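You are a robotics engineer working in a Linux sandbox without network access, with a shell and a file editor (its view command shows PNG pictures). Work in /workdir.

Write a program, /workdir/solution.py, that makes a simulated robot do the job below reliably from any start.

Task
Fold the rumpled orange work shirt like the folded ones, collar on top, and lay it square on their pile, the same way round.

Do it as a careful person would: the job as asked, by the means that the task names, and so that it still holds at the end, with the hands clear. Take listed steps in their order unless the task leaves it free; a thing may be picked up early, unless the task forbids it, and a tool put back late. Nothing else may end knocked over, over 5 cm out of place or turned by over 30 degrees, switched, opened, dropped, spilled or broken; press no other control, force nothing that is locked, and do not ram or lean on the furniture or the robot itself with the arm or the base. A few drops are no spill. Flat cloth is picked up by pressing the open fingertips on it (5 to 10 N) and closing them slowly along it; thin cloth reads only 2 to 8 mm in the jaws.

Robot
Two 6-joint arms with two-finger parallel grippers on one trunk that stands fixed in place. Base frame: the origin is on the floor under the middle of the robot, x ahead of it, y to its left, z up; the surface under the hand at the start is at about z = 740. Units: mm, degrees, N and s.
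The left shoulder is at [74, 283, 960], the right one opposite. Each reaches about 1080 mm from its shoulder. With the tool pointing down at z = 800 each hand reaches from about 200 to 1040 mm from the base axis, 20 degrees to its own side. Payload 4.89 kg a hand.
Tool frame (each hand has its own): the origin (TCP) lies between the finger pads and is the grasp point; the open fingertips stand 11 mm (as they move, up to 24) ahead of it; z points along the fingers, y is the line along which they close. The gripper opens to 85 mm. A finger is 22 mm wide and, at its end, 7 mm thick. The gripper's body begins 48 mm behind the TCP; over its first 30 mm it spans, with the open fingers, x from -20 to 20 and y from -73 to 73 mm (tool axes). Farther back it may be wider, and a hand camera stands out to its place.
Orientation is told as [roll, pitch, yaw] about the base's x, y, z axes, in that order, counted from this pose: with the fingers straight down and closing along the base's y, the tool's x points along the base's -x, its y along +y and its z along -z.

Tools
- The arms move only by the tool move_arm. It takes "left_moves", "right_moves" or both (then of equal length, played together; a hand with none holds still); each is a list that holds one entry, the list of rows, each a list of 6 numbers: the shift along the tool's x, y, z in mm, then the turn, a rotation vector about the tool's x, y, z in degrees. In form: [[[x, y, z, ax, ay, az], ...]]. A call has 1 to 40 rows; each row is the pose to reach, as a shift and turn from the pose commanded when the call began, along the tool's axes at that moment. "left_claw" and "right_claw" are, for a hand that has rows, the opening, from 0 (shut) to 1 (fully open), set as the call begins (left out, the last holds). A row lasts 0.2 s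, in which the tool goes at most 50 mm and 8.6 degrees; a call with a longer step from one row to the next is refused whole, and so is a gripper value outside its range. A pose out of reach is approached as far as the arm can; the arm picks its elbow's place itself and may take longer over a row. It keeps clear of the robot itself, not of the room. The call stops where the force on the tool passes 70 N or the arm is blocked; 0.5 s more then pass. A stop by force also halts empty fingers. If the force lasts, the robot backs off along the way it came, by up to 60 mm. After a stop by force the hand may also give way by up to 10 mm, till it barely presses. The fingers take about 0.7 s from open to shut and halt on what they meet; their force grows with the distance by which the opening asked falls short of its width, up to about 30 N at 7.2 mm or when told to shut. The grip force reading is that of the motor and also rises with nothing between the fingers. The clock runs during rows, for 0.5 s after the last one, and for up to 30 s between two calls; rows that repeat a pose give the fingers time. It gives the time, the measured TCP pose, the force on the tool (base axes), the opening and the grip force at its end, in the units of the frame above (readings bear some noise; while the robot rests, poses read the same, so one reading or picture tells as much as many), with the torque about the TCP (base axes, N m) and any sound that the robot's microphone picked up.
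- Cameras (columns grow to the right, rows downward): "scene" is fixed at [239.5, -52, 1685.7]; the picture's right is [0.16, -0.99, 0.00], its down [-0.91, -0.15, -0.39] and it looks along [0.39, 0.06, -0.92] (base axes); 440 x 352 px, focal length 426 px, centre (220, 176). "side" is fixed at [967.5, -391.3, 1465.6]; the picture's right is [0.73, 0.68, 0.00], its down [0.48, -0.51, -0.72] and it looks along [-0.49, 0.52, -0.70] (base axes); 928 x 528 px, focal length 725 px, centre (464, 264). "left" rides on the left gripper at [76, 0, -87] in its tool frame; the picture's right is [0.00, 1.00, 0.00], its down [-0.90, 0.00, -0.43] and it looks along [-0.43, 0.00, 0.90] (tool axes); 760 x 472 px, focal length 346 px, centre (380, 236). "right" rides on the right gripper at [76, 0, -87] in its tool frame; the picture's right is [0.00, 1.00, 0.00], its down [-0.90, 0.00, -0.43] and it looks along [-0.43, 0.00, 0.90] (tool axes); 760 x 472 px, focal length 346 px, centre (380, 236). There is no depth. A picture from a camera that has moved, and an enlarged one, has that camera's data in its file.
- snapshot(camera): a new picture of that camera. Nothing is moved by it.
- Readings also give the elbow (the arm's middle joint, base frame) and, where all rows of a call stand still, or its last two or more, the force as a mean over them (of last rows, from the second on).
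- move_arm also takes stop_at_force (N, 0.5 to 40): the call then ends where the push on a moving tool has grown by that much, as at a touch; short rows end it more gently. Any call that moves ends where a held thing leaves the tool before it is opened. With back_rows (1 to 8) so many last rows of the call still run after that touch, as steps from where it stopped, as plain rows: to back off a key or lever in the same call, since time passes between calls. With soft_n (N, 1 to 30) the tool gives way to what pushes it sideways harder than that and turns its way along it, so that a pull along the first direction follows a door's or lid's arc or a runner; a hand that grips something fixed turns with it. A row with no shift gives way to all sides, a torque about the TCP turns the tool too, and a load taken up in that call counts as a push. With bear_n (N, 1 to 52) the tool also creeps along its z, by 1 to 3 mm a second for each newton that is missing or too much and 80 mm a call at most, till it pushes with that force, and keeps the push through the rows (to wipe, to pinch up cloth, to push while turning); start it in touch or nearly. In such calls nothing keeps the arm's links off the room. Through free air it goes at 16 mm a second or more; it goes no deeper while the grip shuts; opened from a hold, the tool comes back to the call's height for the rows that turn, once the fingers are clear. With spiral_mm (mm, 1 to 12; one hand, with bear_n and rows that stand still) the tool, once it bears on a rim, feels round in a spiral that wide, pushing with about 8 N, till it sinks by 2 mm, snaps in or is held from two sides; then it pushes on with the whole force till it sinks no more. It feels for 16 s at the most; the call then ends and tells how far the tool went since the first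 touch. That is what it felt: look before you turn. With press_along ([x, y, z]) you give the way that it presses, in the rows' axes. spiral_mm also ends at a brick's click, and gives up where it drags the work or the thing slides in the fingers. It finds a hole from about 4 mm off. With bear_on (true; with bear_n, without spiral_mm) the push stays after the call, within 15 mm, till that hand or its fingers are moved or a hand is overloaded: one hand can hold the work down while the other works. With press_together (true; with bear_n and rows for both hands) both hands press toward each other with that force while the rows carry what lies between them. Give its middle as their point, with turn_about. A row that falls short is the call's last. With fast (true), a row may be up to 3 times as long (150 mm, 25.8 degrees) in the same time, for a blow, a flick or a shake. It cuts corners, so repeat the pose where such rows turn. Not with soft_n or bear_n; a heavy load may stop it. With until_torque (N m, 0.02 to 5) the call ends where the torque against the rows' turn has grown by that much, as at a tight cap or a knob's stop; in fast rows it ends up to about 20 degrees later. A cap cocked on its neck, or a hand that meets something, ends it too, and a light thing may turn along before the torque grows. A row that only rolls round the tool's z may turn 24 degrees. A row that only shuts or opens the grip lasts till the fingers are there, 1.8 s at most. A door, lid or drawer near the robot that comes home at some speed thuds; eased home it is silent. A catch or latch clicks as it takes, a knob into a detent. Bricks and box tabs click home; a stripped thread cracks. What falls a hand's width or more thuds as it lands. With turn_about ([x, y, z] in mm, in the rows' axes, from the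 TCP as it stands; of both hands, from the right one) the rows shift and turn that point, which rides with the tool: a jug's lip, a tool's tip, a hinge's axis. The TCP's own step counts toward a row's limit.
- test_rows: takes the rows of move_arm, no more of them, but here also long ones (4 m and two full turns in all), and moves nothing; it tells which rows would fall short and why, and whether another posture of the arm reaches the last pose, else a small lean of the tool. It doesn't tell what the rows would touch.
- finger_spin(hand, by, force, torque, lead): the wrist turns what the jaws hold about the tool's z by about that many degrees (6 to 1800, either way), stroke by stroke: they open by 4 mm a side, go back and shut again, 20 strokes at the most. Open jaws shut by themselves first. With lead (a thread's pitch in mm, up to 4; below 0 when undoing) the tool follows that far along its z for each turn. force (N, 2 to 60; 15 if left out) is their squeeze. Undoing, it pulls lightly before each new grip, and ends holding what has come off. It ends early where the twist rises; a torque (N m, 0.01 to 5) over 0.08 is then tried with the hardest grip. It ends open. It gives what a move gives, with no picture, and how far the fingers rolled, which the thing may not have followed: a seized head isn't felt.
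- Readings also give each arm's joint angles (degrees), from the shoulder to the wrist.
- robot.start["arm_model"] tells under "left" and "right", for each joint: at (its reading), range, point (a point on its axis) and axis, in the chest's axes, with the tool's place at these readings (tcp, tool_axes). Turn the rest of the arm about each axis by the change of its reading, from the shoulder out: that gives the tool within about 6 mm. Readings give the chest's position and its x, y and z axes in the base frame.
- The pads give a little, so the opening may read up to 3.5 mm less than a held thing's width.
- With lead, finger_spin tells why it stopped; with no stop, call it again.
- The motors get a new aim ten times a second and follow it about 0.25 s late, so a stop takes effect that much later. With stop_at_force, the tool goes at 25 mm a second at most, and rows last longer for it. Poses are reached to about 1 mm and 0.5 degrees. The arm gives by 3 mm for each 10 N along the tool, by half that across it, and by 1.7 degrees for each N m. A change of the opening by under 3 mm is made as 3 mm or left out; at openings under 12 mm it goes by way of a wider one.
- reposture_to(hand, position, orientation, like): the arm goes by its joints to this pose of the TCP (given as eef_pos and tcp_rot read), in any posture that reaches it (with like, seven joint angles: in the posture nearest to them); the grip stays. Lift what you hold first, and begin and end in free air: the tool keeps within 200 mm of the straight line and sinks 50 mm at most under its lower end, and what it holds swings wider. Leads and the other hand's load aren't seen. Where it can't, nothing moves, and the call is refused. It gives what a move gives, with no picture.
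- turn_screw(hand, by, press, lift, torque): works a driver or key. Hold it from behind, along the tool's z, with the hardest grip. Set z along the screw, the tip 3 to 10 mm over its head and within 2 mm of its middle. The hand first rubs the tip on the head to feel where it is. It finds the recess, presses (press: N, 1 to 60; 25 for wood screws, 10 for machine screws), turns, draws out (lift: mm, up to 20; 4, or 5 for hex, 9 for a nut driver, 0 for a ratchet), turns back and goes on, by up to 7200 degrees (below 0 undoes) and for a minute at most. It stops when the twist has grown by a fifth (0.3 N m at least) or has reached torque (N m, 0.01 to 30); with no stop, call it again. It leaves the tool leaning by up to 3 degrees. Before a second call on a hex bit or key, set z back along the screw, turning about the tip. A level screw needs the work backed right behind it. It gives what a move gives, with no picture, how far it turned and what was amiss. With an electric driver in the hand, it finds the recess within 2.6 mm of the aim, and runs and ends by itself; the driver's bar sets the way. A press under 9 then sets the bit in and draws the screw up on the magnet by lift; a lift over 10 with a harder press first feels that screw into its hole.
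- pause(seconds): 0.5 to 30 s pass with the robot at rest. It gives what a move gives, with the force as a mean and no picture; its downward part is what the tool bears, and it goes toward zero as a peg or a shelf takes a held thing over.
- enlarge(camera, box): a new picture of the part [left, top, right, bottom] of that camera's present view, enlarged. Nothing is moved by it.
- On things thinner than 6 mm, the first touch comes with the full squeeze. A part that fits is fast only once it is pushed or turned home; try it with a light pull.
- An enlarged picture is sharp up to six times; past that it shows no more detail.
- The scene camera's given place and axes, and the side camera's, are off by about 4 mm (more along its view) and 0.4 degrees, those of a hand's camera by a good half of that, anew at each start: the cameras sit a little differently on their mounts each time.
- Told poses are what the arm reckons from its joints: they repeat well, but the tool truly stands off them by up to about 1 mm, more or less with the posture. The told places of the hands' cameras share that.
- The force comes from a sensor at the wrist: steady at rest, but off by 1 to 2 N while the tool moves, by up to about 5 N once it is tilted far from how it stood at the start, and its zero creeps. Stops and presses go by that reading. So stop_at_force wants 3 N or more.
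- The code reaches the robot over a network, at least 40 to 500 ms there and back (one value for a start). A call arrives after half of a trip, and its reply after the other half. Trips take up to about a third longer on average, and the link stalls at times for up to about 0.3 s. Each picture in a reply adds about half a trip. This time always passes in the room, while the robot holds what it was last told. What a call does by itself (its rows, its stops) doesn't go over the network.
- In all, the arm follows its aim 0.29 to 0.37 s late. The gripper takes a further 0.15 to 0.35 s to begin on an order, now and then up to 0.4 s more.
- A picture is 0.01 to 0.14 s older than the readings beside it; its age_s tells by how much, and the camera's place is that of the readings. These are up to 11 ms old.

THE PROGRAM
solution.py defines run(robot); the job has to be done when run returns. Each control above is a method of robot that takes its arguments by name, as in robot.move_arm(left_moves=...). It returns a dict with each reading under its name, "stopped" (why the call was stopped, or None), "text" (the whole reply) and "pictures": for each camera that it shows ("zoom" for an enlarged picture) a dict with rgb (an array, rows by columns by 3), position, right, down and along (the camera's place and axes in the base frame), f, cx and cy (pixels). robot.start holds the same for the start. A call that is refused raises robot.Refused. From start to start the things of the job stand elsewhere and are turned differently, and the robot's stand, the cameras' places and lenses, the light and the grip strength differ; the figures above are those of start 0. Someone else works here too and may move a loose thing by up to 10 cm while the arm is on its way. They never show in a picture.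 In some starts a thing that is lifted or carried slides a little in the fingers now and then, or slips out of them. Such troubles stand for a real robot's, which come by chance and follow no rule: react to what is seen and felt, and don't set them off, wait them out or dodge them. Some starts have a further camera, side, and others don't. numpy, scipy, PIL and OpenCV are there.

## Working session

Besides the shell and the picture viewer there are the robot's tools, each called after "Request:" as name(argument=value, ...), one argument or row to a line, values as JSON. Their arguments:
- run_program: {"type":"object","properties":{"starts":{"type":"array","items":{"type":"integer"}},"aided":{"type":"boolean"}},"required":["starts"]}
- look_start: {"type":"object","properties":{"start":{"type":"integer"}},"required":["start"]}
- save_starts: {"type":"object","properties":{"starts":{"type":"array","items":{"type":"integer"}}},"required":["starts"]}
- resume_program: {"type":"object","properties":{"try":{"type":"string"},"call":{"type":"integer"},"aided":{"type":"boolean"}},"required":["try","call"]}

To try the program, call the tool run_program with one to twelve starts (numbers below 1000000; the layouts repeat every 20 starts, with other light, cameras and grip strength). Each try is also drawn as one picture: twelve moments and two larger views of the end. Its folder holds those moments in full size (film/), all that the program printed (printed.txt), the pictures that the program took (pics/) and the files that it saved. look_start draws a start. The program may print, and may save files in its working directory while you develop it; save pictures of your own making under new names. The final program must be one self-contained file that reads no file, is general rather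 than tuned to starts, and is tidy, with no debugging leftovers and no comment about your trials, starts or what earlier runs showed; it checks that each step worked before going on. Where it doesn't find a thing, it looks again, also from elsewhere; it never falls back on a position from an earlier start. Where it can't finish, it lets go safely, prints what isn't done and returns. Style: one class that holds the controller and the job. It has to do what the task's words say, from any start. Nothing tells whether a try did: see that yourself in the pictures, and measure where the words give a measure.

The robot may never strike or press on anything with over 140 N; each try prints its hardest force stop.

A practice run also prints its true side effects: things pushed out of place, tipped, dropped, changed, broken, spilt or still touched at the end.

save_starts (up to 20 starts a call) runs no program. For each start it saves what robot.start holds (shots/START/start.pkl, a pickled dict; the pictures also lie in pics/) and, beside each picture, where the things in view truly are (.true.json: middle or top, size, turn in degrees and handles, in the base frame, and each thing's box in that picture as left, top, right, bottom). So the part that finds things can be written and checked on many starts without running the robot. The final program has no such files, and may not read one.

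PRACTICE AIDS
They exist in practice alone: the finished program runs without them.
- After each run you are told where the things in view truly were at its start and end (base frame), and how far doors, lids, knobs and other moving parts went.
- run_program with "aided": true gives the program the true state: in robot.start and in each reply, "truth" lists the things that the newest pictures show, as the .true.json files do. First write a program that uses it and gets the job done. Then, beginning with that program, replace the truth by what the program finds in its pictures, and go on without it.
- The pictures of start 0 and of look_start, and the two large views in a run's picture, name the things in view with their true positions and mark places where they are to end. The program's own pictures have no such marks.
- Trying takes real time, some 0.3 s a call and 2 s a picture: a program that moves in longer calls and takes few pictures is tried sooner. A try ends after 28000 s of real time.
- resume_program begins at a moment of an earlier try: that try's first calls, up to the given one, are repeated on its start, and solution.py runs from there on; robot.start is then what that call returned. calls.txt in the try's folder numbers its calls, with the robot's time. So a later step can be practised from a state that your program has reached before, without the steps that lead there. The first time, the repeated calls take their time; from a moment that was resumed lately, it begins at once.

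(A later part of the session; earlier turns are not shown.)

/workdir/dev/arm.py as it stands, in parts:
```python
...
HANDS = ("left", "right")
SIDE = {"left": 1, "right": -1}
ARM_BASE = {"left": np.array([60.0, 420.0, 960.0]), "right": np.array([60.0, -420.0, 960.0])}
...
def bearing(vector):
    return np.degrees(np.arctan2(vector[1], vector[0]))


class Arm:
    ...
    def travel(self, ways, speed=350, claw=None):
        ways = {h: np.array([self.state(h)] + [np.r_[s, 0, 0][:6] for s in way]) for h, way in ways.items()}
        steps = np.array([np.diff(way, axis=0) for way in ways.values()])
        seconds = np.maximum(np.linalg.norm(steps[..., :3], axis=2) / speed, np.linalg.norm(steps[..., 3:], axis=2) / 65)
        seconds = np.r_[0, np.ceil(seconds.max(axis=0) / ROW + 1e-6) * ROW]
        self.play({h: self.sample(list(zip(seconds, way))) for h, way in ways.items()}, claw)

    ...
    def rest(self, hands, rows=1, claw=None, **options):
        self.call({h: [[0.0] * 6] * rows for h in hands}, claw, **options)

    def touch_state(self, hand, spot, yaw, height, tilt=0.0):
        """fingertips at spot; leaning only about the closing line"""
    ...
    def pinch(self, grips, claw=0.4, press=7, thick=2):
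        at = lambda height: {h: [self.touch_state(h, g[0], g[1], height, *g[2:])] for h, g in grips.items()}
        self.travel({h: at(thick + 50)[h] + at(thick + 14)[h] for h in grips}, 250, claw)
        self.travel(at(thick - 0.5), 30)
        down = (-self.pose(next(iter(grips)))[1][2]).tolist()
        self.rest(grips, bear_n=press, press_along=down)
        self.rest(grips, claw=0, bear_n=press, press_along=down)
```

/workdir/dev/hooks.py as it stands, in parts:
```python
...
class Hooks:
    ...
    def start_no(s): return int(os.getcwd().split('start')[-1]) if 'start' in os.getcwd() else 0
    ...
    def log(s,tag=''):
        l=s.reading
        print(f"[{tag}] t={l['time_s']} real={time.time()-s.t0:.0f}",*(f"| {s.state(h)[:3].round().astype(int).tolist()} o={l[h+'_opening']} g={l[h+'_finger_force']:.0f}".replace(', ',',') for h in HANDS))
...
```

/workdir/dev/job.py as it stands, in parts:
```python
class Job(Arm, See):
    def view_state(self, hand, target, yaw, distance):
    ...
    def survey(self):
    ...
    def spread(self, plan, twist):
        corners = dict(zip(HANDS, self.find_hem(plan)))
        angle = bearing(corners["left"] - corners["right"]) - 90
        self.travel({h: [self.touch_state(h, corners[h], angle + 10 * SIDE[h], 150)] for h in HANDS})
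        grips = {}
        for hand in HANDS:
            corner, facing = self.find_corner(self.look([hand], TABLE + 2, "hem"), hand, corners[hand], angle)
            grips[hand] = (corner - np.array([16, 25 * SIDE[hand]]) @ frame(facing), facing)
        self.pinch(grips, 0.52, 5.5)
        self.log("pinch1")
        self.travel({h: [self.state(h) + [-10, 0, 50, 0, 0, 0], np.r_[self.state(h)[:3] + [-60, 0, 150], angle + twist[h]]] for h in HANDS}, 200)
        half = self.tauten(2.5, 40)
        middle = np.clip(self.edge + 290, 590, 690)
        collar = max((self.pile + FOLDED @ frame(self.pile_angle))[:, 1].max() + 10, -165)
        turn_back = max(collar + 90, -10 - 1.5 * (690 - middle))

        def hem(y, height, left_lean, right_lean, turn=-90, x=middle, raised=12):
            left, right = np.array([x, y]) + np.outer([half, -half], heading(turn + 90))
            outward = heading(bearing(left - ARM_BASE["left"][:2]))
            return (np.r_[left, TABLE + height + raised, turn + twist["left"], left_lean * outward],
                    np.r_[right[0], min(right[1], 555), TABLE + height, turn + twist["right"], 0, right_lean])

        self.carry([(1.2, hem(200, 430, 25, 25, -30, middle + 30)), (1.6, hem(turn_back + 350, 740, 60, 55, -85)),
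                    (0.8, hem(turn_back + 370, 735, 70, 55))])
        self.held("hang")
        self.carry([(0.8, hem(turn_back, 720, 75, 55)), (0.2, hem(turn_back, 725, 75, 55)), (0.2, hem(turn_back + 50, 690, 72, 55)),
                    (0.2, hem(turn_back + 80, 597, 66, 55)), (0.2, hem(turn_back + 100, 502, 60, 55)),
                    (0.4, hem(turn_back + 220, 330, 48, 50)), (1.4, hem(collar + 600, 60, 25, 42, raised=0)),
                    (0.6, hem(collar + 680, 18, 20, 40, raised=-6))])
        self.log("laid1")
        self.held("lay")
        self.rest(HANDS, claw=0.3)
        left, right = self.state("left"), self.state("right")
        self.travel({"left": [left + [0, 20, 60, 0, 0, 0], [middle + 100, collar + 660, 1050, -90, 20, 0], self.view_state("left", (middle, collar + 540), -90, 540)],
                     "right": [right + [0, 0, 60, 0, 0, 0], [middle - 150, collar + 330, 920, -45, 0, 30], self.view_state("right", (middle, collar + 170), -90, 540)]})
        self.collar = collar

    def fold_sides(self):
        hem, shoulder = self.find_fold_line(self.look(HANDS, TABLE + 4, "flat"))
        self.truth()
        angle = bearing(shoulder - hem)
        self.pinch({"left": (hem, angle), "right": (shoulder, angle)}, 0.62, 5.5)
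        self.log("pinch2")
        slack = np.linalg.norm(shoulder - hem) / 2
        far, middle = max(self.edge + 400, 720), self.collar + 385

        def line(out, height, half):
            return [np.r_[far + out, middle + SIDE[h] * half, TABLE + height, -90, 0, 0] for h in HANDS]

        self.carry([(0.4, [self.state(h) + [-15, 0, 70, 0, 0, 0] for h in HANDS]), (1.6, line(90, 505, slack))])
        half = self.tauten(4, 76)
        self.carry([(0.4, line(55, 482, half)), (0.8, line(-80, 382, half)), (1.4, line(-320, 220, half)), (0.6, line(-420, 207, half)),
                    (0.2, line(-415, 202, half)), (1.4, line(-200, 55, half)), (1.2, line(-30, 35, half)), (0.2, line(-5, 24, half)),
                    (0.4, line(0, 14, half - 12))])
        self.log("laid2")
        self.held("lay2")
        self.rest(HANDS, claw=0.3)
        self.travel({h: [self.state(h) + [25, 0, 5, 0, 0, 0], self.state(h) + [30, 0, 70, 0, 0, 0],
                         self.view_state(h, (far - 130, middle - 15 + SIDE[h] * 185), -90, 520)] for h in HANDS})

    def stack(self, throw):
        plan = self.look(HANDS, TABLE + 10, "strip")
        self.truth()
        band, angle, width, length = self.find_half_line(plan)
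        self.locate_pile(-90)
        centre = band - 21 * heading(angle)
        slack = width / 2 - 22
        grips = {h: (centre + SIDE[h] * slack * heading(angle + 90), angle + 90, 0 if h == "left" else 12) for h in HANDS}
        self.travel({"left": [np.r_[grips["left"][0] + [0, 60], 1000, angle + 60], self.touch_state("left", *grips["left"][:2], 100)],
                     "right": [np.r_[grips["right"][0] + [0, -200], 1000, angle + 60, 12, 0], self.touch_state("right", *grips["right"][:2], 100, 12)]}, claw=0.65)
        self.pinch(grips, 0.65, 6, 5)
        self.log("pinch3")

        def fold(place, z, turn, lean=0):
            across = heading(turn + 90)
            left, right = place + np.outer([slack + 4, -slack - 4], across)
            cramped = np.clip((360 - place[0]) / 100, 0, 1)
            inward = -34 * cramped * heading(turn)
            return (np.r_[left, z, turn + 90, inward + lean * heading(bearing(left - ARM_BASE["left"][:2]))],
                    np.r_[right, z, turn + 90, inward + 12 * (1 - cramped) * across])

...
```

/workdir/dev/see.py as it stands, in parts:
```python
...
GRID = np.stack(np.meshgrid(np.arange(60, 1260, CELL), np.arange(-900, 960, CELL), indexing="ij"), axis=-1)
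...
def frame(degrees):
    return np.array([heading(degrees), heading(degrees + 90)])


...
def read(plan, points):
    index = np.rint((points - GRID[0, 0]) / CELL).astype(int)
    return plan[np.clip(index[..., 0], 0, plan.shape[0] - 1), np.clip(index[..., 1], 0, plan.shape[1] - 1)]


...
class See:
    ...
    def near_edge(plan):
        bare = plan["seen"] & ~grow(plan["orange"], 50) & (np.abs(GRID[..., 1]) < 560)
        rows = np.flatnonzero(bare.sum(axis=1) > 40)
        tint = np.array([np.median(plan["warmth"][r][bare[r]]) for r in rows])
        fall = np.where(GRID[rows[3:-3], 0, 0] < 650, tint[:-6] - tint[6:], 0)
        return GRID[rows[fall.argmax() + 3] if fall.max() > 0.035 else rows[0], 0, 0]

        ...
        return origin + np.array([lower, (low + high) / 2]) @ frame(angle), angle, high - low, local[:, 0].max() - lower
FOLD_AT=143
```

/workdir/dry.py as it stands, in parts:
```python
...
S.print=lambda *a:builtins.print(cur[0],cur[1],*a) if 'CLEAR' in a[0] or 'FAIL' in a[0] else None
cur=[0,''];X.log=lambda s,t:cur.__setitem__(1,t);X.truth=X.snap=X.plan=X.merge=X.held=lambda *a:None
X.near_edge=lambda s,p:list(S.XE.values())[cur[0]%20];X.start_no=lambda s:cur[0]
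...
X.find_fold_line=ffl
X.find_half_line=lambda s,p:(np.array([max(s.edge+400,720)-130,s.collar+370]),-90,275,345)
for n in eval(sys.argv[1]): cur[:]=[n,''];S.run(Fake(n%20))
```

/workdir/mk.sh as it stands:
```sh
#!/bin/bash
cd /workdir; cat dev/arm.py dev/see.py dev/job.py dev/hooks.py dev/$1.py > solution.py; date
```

View /workdir/m.png

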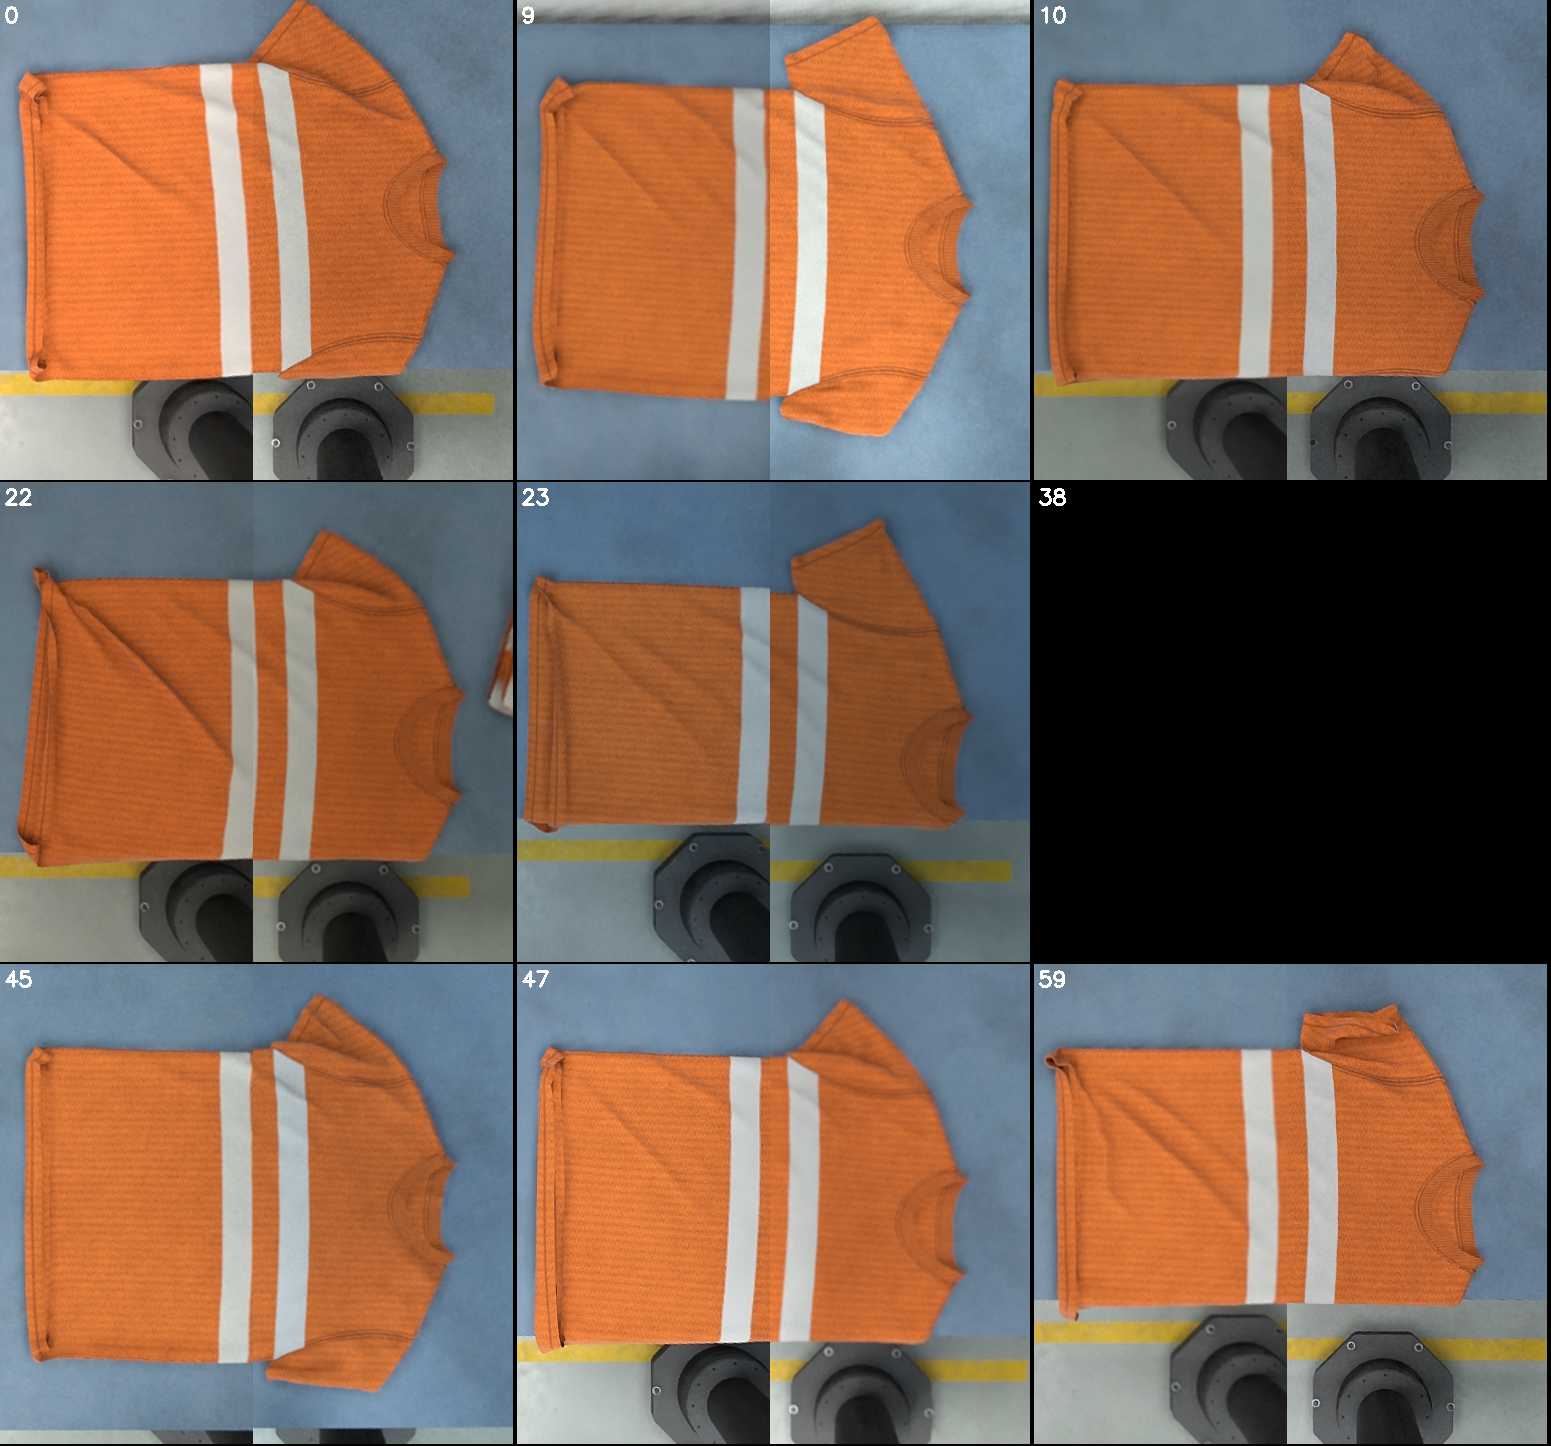

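```bash
cd /workdir && python3 - <<'E'
import pickle,glob,numpy as np,cv2
ims=[]
for n in (22,45,47,59,9):
    d=f'runs/014_start{n}'
    for t in ('strip_right','over_right','end_right'):
        p=pickle.load(open(glob.glob(f'{d}/*_{t}.pkl')[0],'rb'))
        s=[t for t in p['truth'] if t['name'][0]=='o'][0]
        c=np.array(s['corners']);o=np.array(s['own_corners'])
        print(n,t,np.linalg.norm(c-np.roll(c,1,0),axis=1).round(),c[:,2],'hem',np.linalg.norm(o[0]-o[1]).round(),'sl',np.linalg.norm(o[2]-o[3]).round(),s.get('lies_open'))
    if n in(22,47,9): ims.append(np.hstack([pickle.load(open(glob.glob(f'{d}/*_over_{h}.pkl')[0],'rb'))['rgb'][...,::-1] for h in('left','right')]))
cv2.imwrite('m.png',cv2.resize(np.vstack(ims),None,fx=.7,fy=.7))
E
cat runs/014_start47/calls.txt | cut -c1-90 | tail -42
```

```text
22 strip_right [641. 286. 656. 300.] [760. 757. 744. 749.] hem 160.0 sl 98.0 0.56
22 over_right [ 97. 309. 128. 297.] [873. 867. 956. 916.] hem 222.0 sl 86.0 0.07
22 end_right [325. 348. 325. 294.] [779. 752. 800. 792.] hem 247.0 sl 94.0 0.35
45 strip_right [637. 280. 634. 268.] [751. 754. 762. 749.] hem 177.0 sl 82.0 0.54
45 over_right [ 96. 313. 123. 278.] [934. 878. 944. 945.] hem 239.0 sl 85.0 0.08
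45 end_right [336. 323. 316. 300.] [794. 741. 806. 797.] hem 264.0 sl 75.0 0.35
47 strip_right [638. 285. 639. 275.] [743. 753. 753. 742.] hem 175.0 sl 97.0 0.54
47 over_right [304. 126. 276. 112.] [940. 855. 883. 935.] hem 270.0 sl 96.0 0.09
47 end_right [288. 338. 335. 333.] [800. 778. 779. 810.] hem 321.0 sl 96.0 0.34
59 strip_right [658. 291. 628. 289.] [754. 751. 742. 742.] hem 217.0 sl 114.0 0.56
59 over_right [105. 283. 101. 308.] [875. 885. 902. 944.] hem 269.0 sl 130.0 0.08
59 end_right [331. 330. 315. 295.] [769. 781. 802. 806.] hem 274.0 sl 132.0 0.34
9 strip_right [650. 290. 634. 283.] [751. 750. 753. 746.] hem 176.0 sl 98.0 0.56
9 over_right [ 80. 378. 104. 374.] [896. 885. 887. 906.] hem 378.0 sl 196.0 0.09
9 end_right [299. 439. 288. 308.] [750. 744. 780. 799.] hem 343.0 sl 268.0 0.38
11 15.2 s move_arm
12 18.6 s move_arm
13 20.7 s move_arm
14 22.0 s move_arm
15 23.4 s move_arm
16 24.8 s move_arm
17 29.3 s move_arm
18 34.1 s move_arm
19 35.8 s move_arm
20 39.3 s move_arm
21 39.4 s snapshot
22 39.5 s snapshot
23 42.8 s move_arm
24 44.1 s move_arm
25 45.0 s move_arm
26 50.7 s move_arm
27 53.8 s move_arm
28 55.1 s move_arm
29 56.4 s move_arm
30 57.7 s move_arm
31 59.0 s move_arm
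32 60.4 s move_arm
33 67.7 s move_arm
34 69.0 s move_arm
35 71.8 s move_arm
36 71.8 s snapshot
37 72.0 s snapshot
38 75.4 s move_arm
39 75.5 s snapshot
40 80.0 s move_arm
41 81.1 s move_arm
42 82.5 s move_arm
43 83.4 s move_arm
44 87.3 s move_arm
45 92.7 s move_arm
46 92.8 s snapshot
47 93.0 s snapshot
48 96.4 s move_arm
49 98.0 s move_arm
50 101.5 s move_arm
51 101.6 s snapshot
52 101.8 s snapshot
```

View /workdir/m.png

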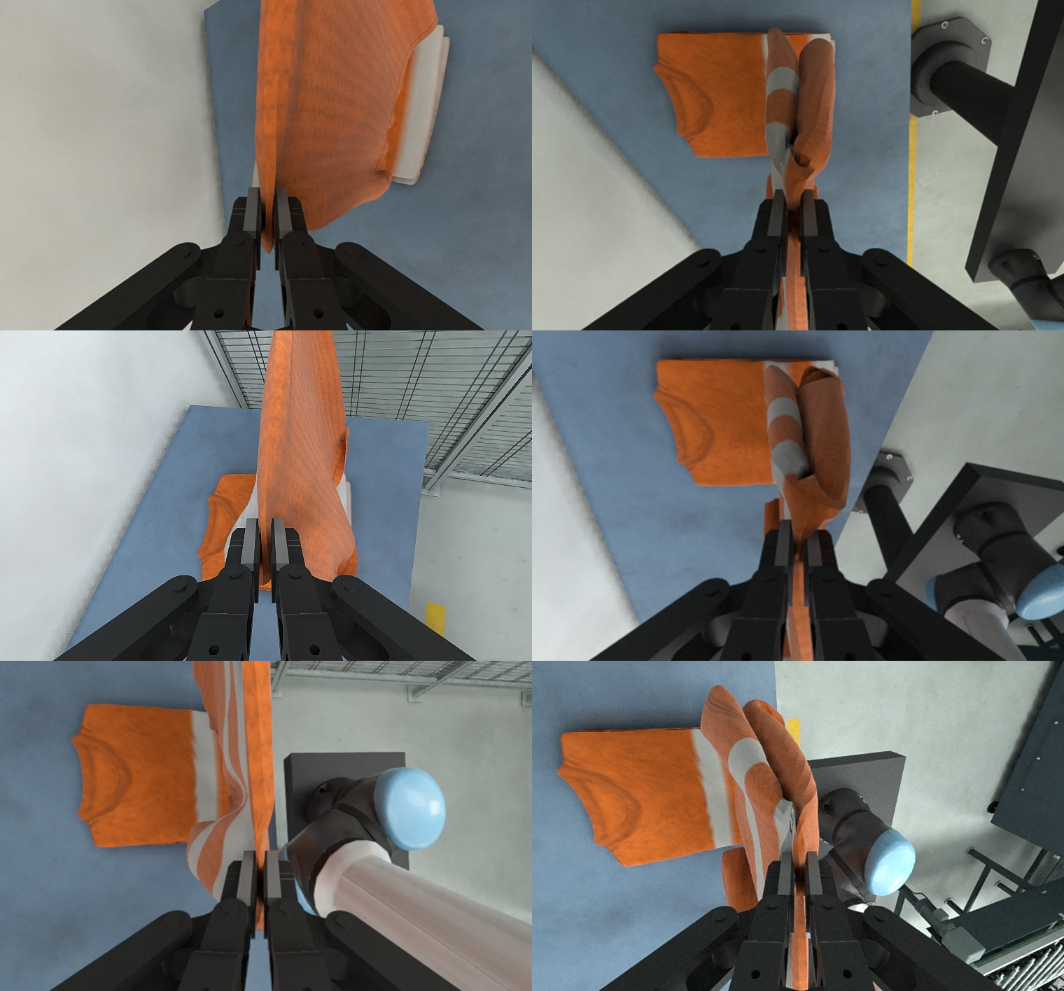

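```bash
cd /workdir && python3 - <<'E'
import re
def sub(f,a,b):
    s=open(f).read();assert a in s,a;open(f,'w').write(s.replace(a,b))
sub('dev/see.py','''        fall = np.where(GRID[rows[3:-3], 0, 0] < 650, tint[:-6] - tint[6:], 0)
        return GRID[rows[fall.argmax() + 3] if fall.max() > 0.035 else rows[0], 0, 0]''','''        x = GRID[rows, 0, 0]
        floor = (x < 560) & (tint > np.median(tint[(x > 520) & (x < 640)]) + 0.04)
        return x[floor].max(initial=x[0])''')
sub('dev/see.py','FOLD_AT=143','FOLD_AT=128')
sub('dev/job.py','''        self.travel({h: [self.touch_state(h, corners[h], angle + 10 * SIDE[h], 150)] for h in HANDS})''','''        limit = bearing(corners["left"] - ARM_BASE["left"][:2]) + 177
        wound = {"left": 180, "right": 0}
        self.travel({h: [self.view_state(h, corners[h], min(angle + 10 * SIDE[h] + wound[h], limit), 170)] for h in HANDS})''')
sub('dev/job.py','''@ frame(facing), facing)''','''@ frame(facing), min(facing + wound[hand], limit))
        print('   dev', round(grips['left'][1] - 180 - angle))''')
sub('dev/job.py','angle + twist[h]]]','angle + wound[h] - 60 * SIDE[h]]]')
sub('dev/job.py','x=middle, raised=12):','x=middle, raised=12, spin=70):')
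sub('dev/job.py','turn + twist["left"]','turn + 180 - spin')
sub('dev/job.py','turn + twist["right"]','turn + min(spin, 145)')
sub('dev/job.py','25, 42, raised=0)','25, 42, raised=0, spin=twist - 15)')
sub('dev/job.py','20, 40, raised=-6)','20, 40, raised=-6, spin=twist)')
sub('dev/job.py','''(0.4, line(55, 482, half)), (0.8, line(-80, 382, half)), (1.4, line(-320, 220, half)), (0.6, line(-420, 207, half)),
                    (0.2, line(-415, 202, half)), (1.4, line(-200, 55, half))''','''(0.4, line(65, 467, half)), (0.8, line(-55, 367, half)), (1.4, line(-290, 182, half)), (0.6, line(-385, 170, half)),
                    (0.2, line(-380, 165, half)), (1.4, line(-180, 52, half))''')
sub('dev/job.py','line(90, 505, slack)','line(90, 490, slack)')
sub('dev/job.py','def stack(self, throw):','def stack(self, throw, inset):')
sub('dev/job.py','slack = width / 2 - 22','slack = width / 2 - inset\n        splay = np.interp(slack, [70, 115], [28, 12])')
sub('dev/job.py','else 12) for','else splay) for')
sub('dev/job.py','angle + 60, 12, 0], self.touch_state("right", *grips["right"][:2], 100, 12)','angle + 60, splay, 0], self.touch_state("right", *grips["right"][:2], 100, splay)')
sub('dev/job.py','inward + 12 * (1 - cramped) * across','inward + (splay - 12 * cramped) * across')
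sub('dev/job.py','self.pinch(grips, 0.65, 6, 5)','self.pinch(grips, 0.72, 6, 5)')
sub('dev/arm.py','''        self.rest(grips, claw=0, bear_n=press, press_along=down)''','''        self.rest(grips, claw=0, bear_n=press, press_along=down)
        for hand in grips:
            if self.reading[hand + "_finger_force"] < 24:
                self.log("weak")
                self.rest([hand], claw=(self.reading[hand + "_opening"] + 3.5) / 85)
                print('   eased', self.reading[hand + "_opening"])
                self.rest([hand], claw=0)''')
sub('dry.py','-90,275,345','-90,256,345')
E
cat > dev/g1.py <<'E'
class X(Hooks,Job):
  def job(c):
    n=c.start_no()
    c.spread(c.survey(),[135,175][n%2]);c.fold_sides()
    c.stack([(0,368),(0,385),(0,270),(0,145),(-55,85)],[20,36,52][n//20%3])
def run(robot):
    np.set_printoptions(suppress=True,precision=1)
    try: X(robot).job()
    except LookupError as e: print('FAIL',e)
E
./mk.sh g1; sed -i 's/cur.__setitem__(1,t);/t=="weak" or cur.__setitem__(1,t);/' dry.py; python3 dry.py "list(range(20))+[20,23,25,27,29,38,40,43,45,47,49,58]"
```

```text
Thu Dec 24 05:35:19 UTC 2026
0 over   CLEAR (175, 'cam', 'tool') row 9/10 D 810 786 q5 77 low 71 own 241 q6 131.0 123.0
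3 over   CLEAR (171, 'cam', 'tool') row 9/10 D 809 791 q5 76 low 71 own 264 q6 127.0 116.0
7 over   CLEAR (143, 'w1', 'upper') row 9/10 D 811 793 q5 77 low 71 own 284 q6 157.0 147.0
10 over   CLEAR (185, 'cam', 'tool') row 9/10 D 809 794 q5 77 low 71 own 285 q6 147.0 137.0
11 pinch3   CLEAR (35, 'fore', 'tool') row 5/23 D 791 795 q5 76 low 162 own 292 q6 135.0 113.0
18 pinch3   CLEAR (48, 'fore', 'tool') row 6/23 D 787 794 q5 76 low 162 own 290 q6 148.0 128.0
19 over   CLEAR (173, 'cam', 'tool') row 9/10 D 811 754 q5 77 low 71 own 232 q6 128.0 123.0
20 over   CLEAR (154, 'cam', 'tool') row 9/10 D 809 775 q5 72 low 71 own 243 q6 132.0 125.0
23 pinch3   CLEAR (45, 'w1', 'tool') row 9/23 D 794 794 q5 70 low 162 own 292 q6 132.0 122.0
23 over   CLEAR (150, 'cam', 'tool') row 9/10 D 811 786 q5 71 low 71 own 265 q6 128.0 117.0
27 over   CLEAR (142, 'w1', 'upper') row 9/10 D 809 794 q5 74 low 71 own 286 q6 157.0 149.0
38 pinch3   CLEAR (48, 'fore', 'tool') row 7/23 D 794 793 q5 71 low 162 own 288 q6 149.0 130.0
40 pinch3   CLEAR (41, 'cam', 'tool') row 11/23 D 794 787 q5 65 low 162 own 292 q6 137.0 131.0
40 over   CLEAR (127, 'fing', 'fing') row 9/10 D 808 762 q5 67 low 71 own 245 q6 133.0 127.0
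43 pinch3   CLEAR (31, 'cam', 'tool') row 11/23 D 795 791 q5 65 low 162 own 292 q6 133.0 125.0
43 over   CLEAR (126, 'fing', 'fing') row 9/10 D 809 772 q5 66 low 71 own 266 q6 129.0 119.0
45 pinch3   CLEAR (41, 'cam', 'tool') row 11/23 D 790 760 q5 65 low 162 own 238 q6 139.0 140.0
47 pinch3   CLEAR (39, 'cam', 'tool') row 11/23 D 794 789 q5 66 low 162 own 292 q6 164.0 159.0
47 over   CLEAR (128, 'fing', 'fing') row 9/10 D 811 793 q5 71 low 71 own 288 q6 158.0 150.0
49 pinch3   CLEAR (41, 'cam', 'tool') row 11/23 D 793 760 q5 67 low 162 own 226 q6 150.0 145.0
58 pinch3   CLEAR (41, 'cam', 'tool') row 11/23 D 791 792 q5 66 low 162 own 285 q6 149.0 132.0
```

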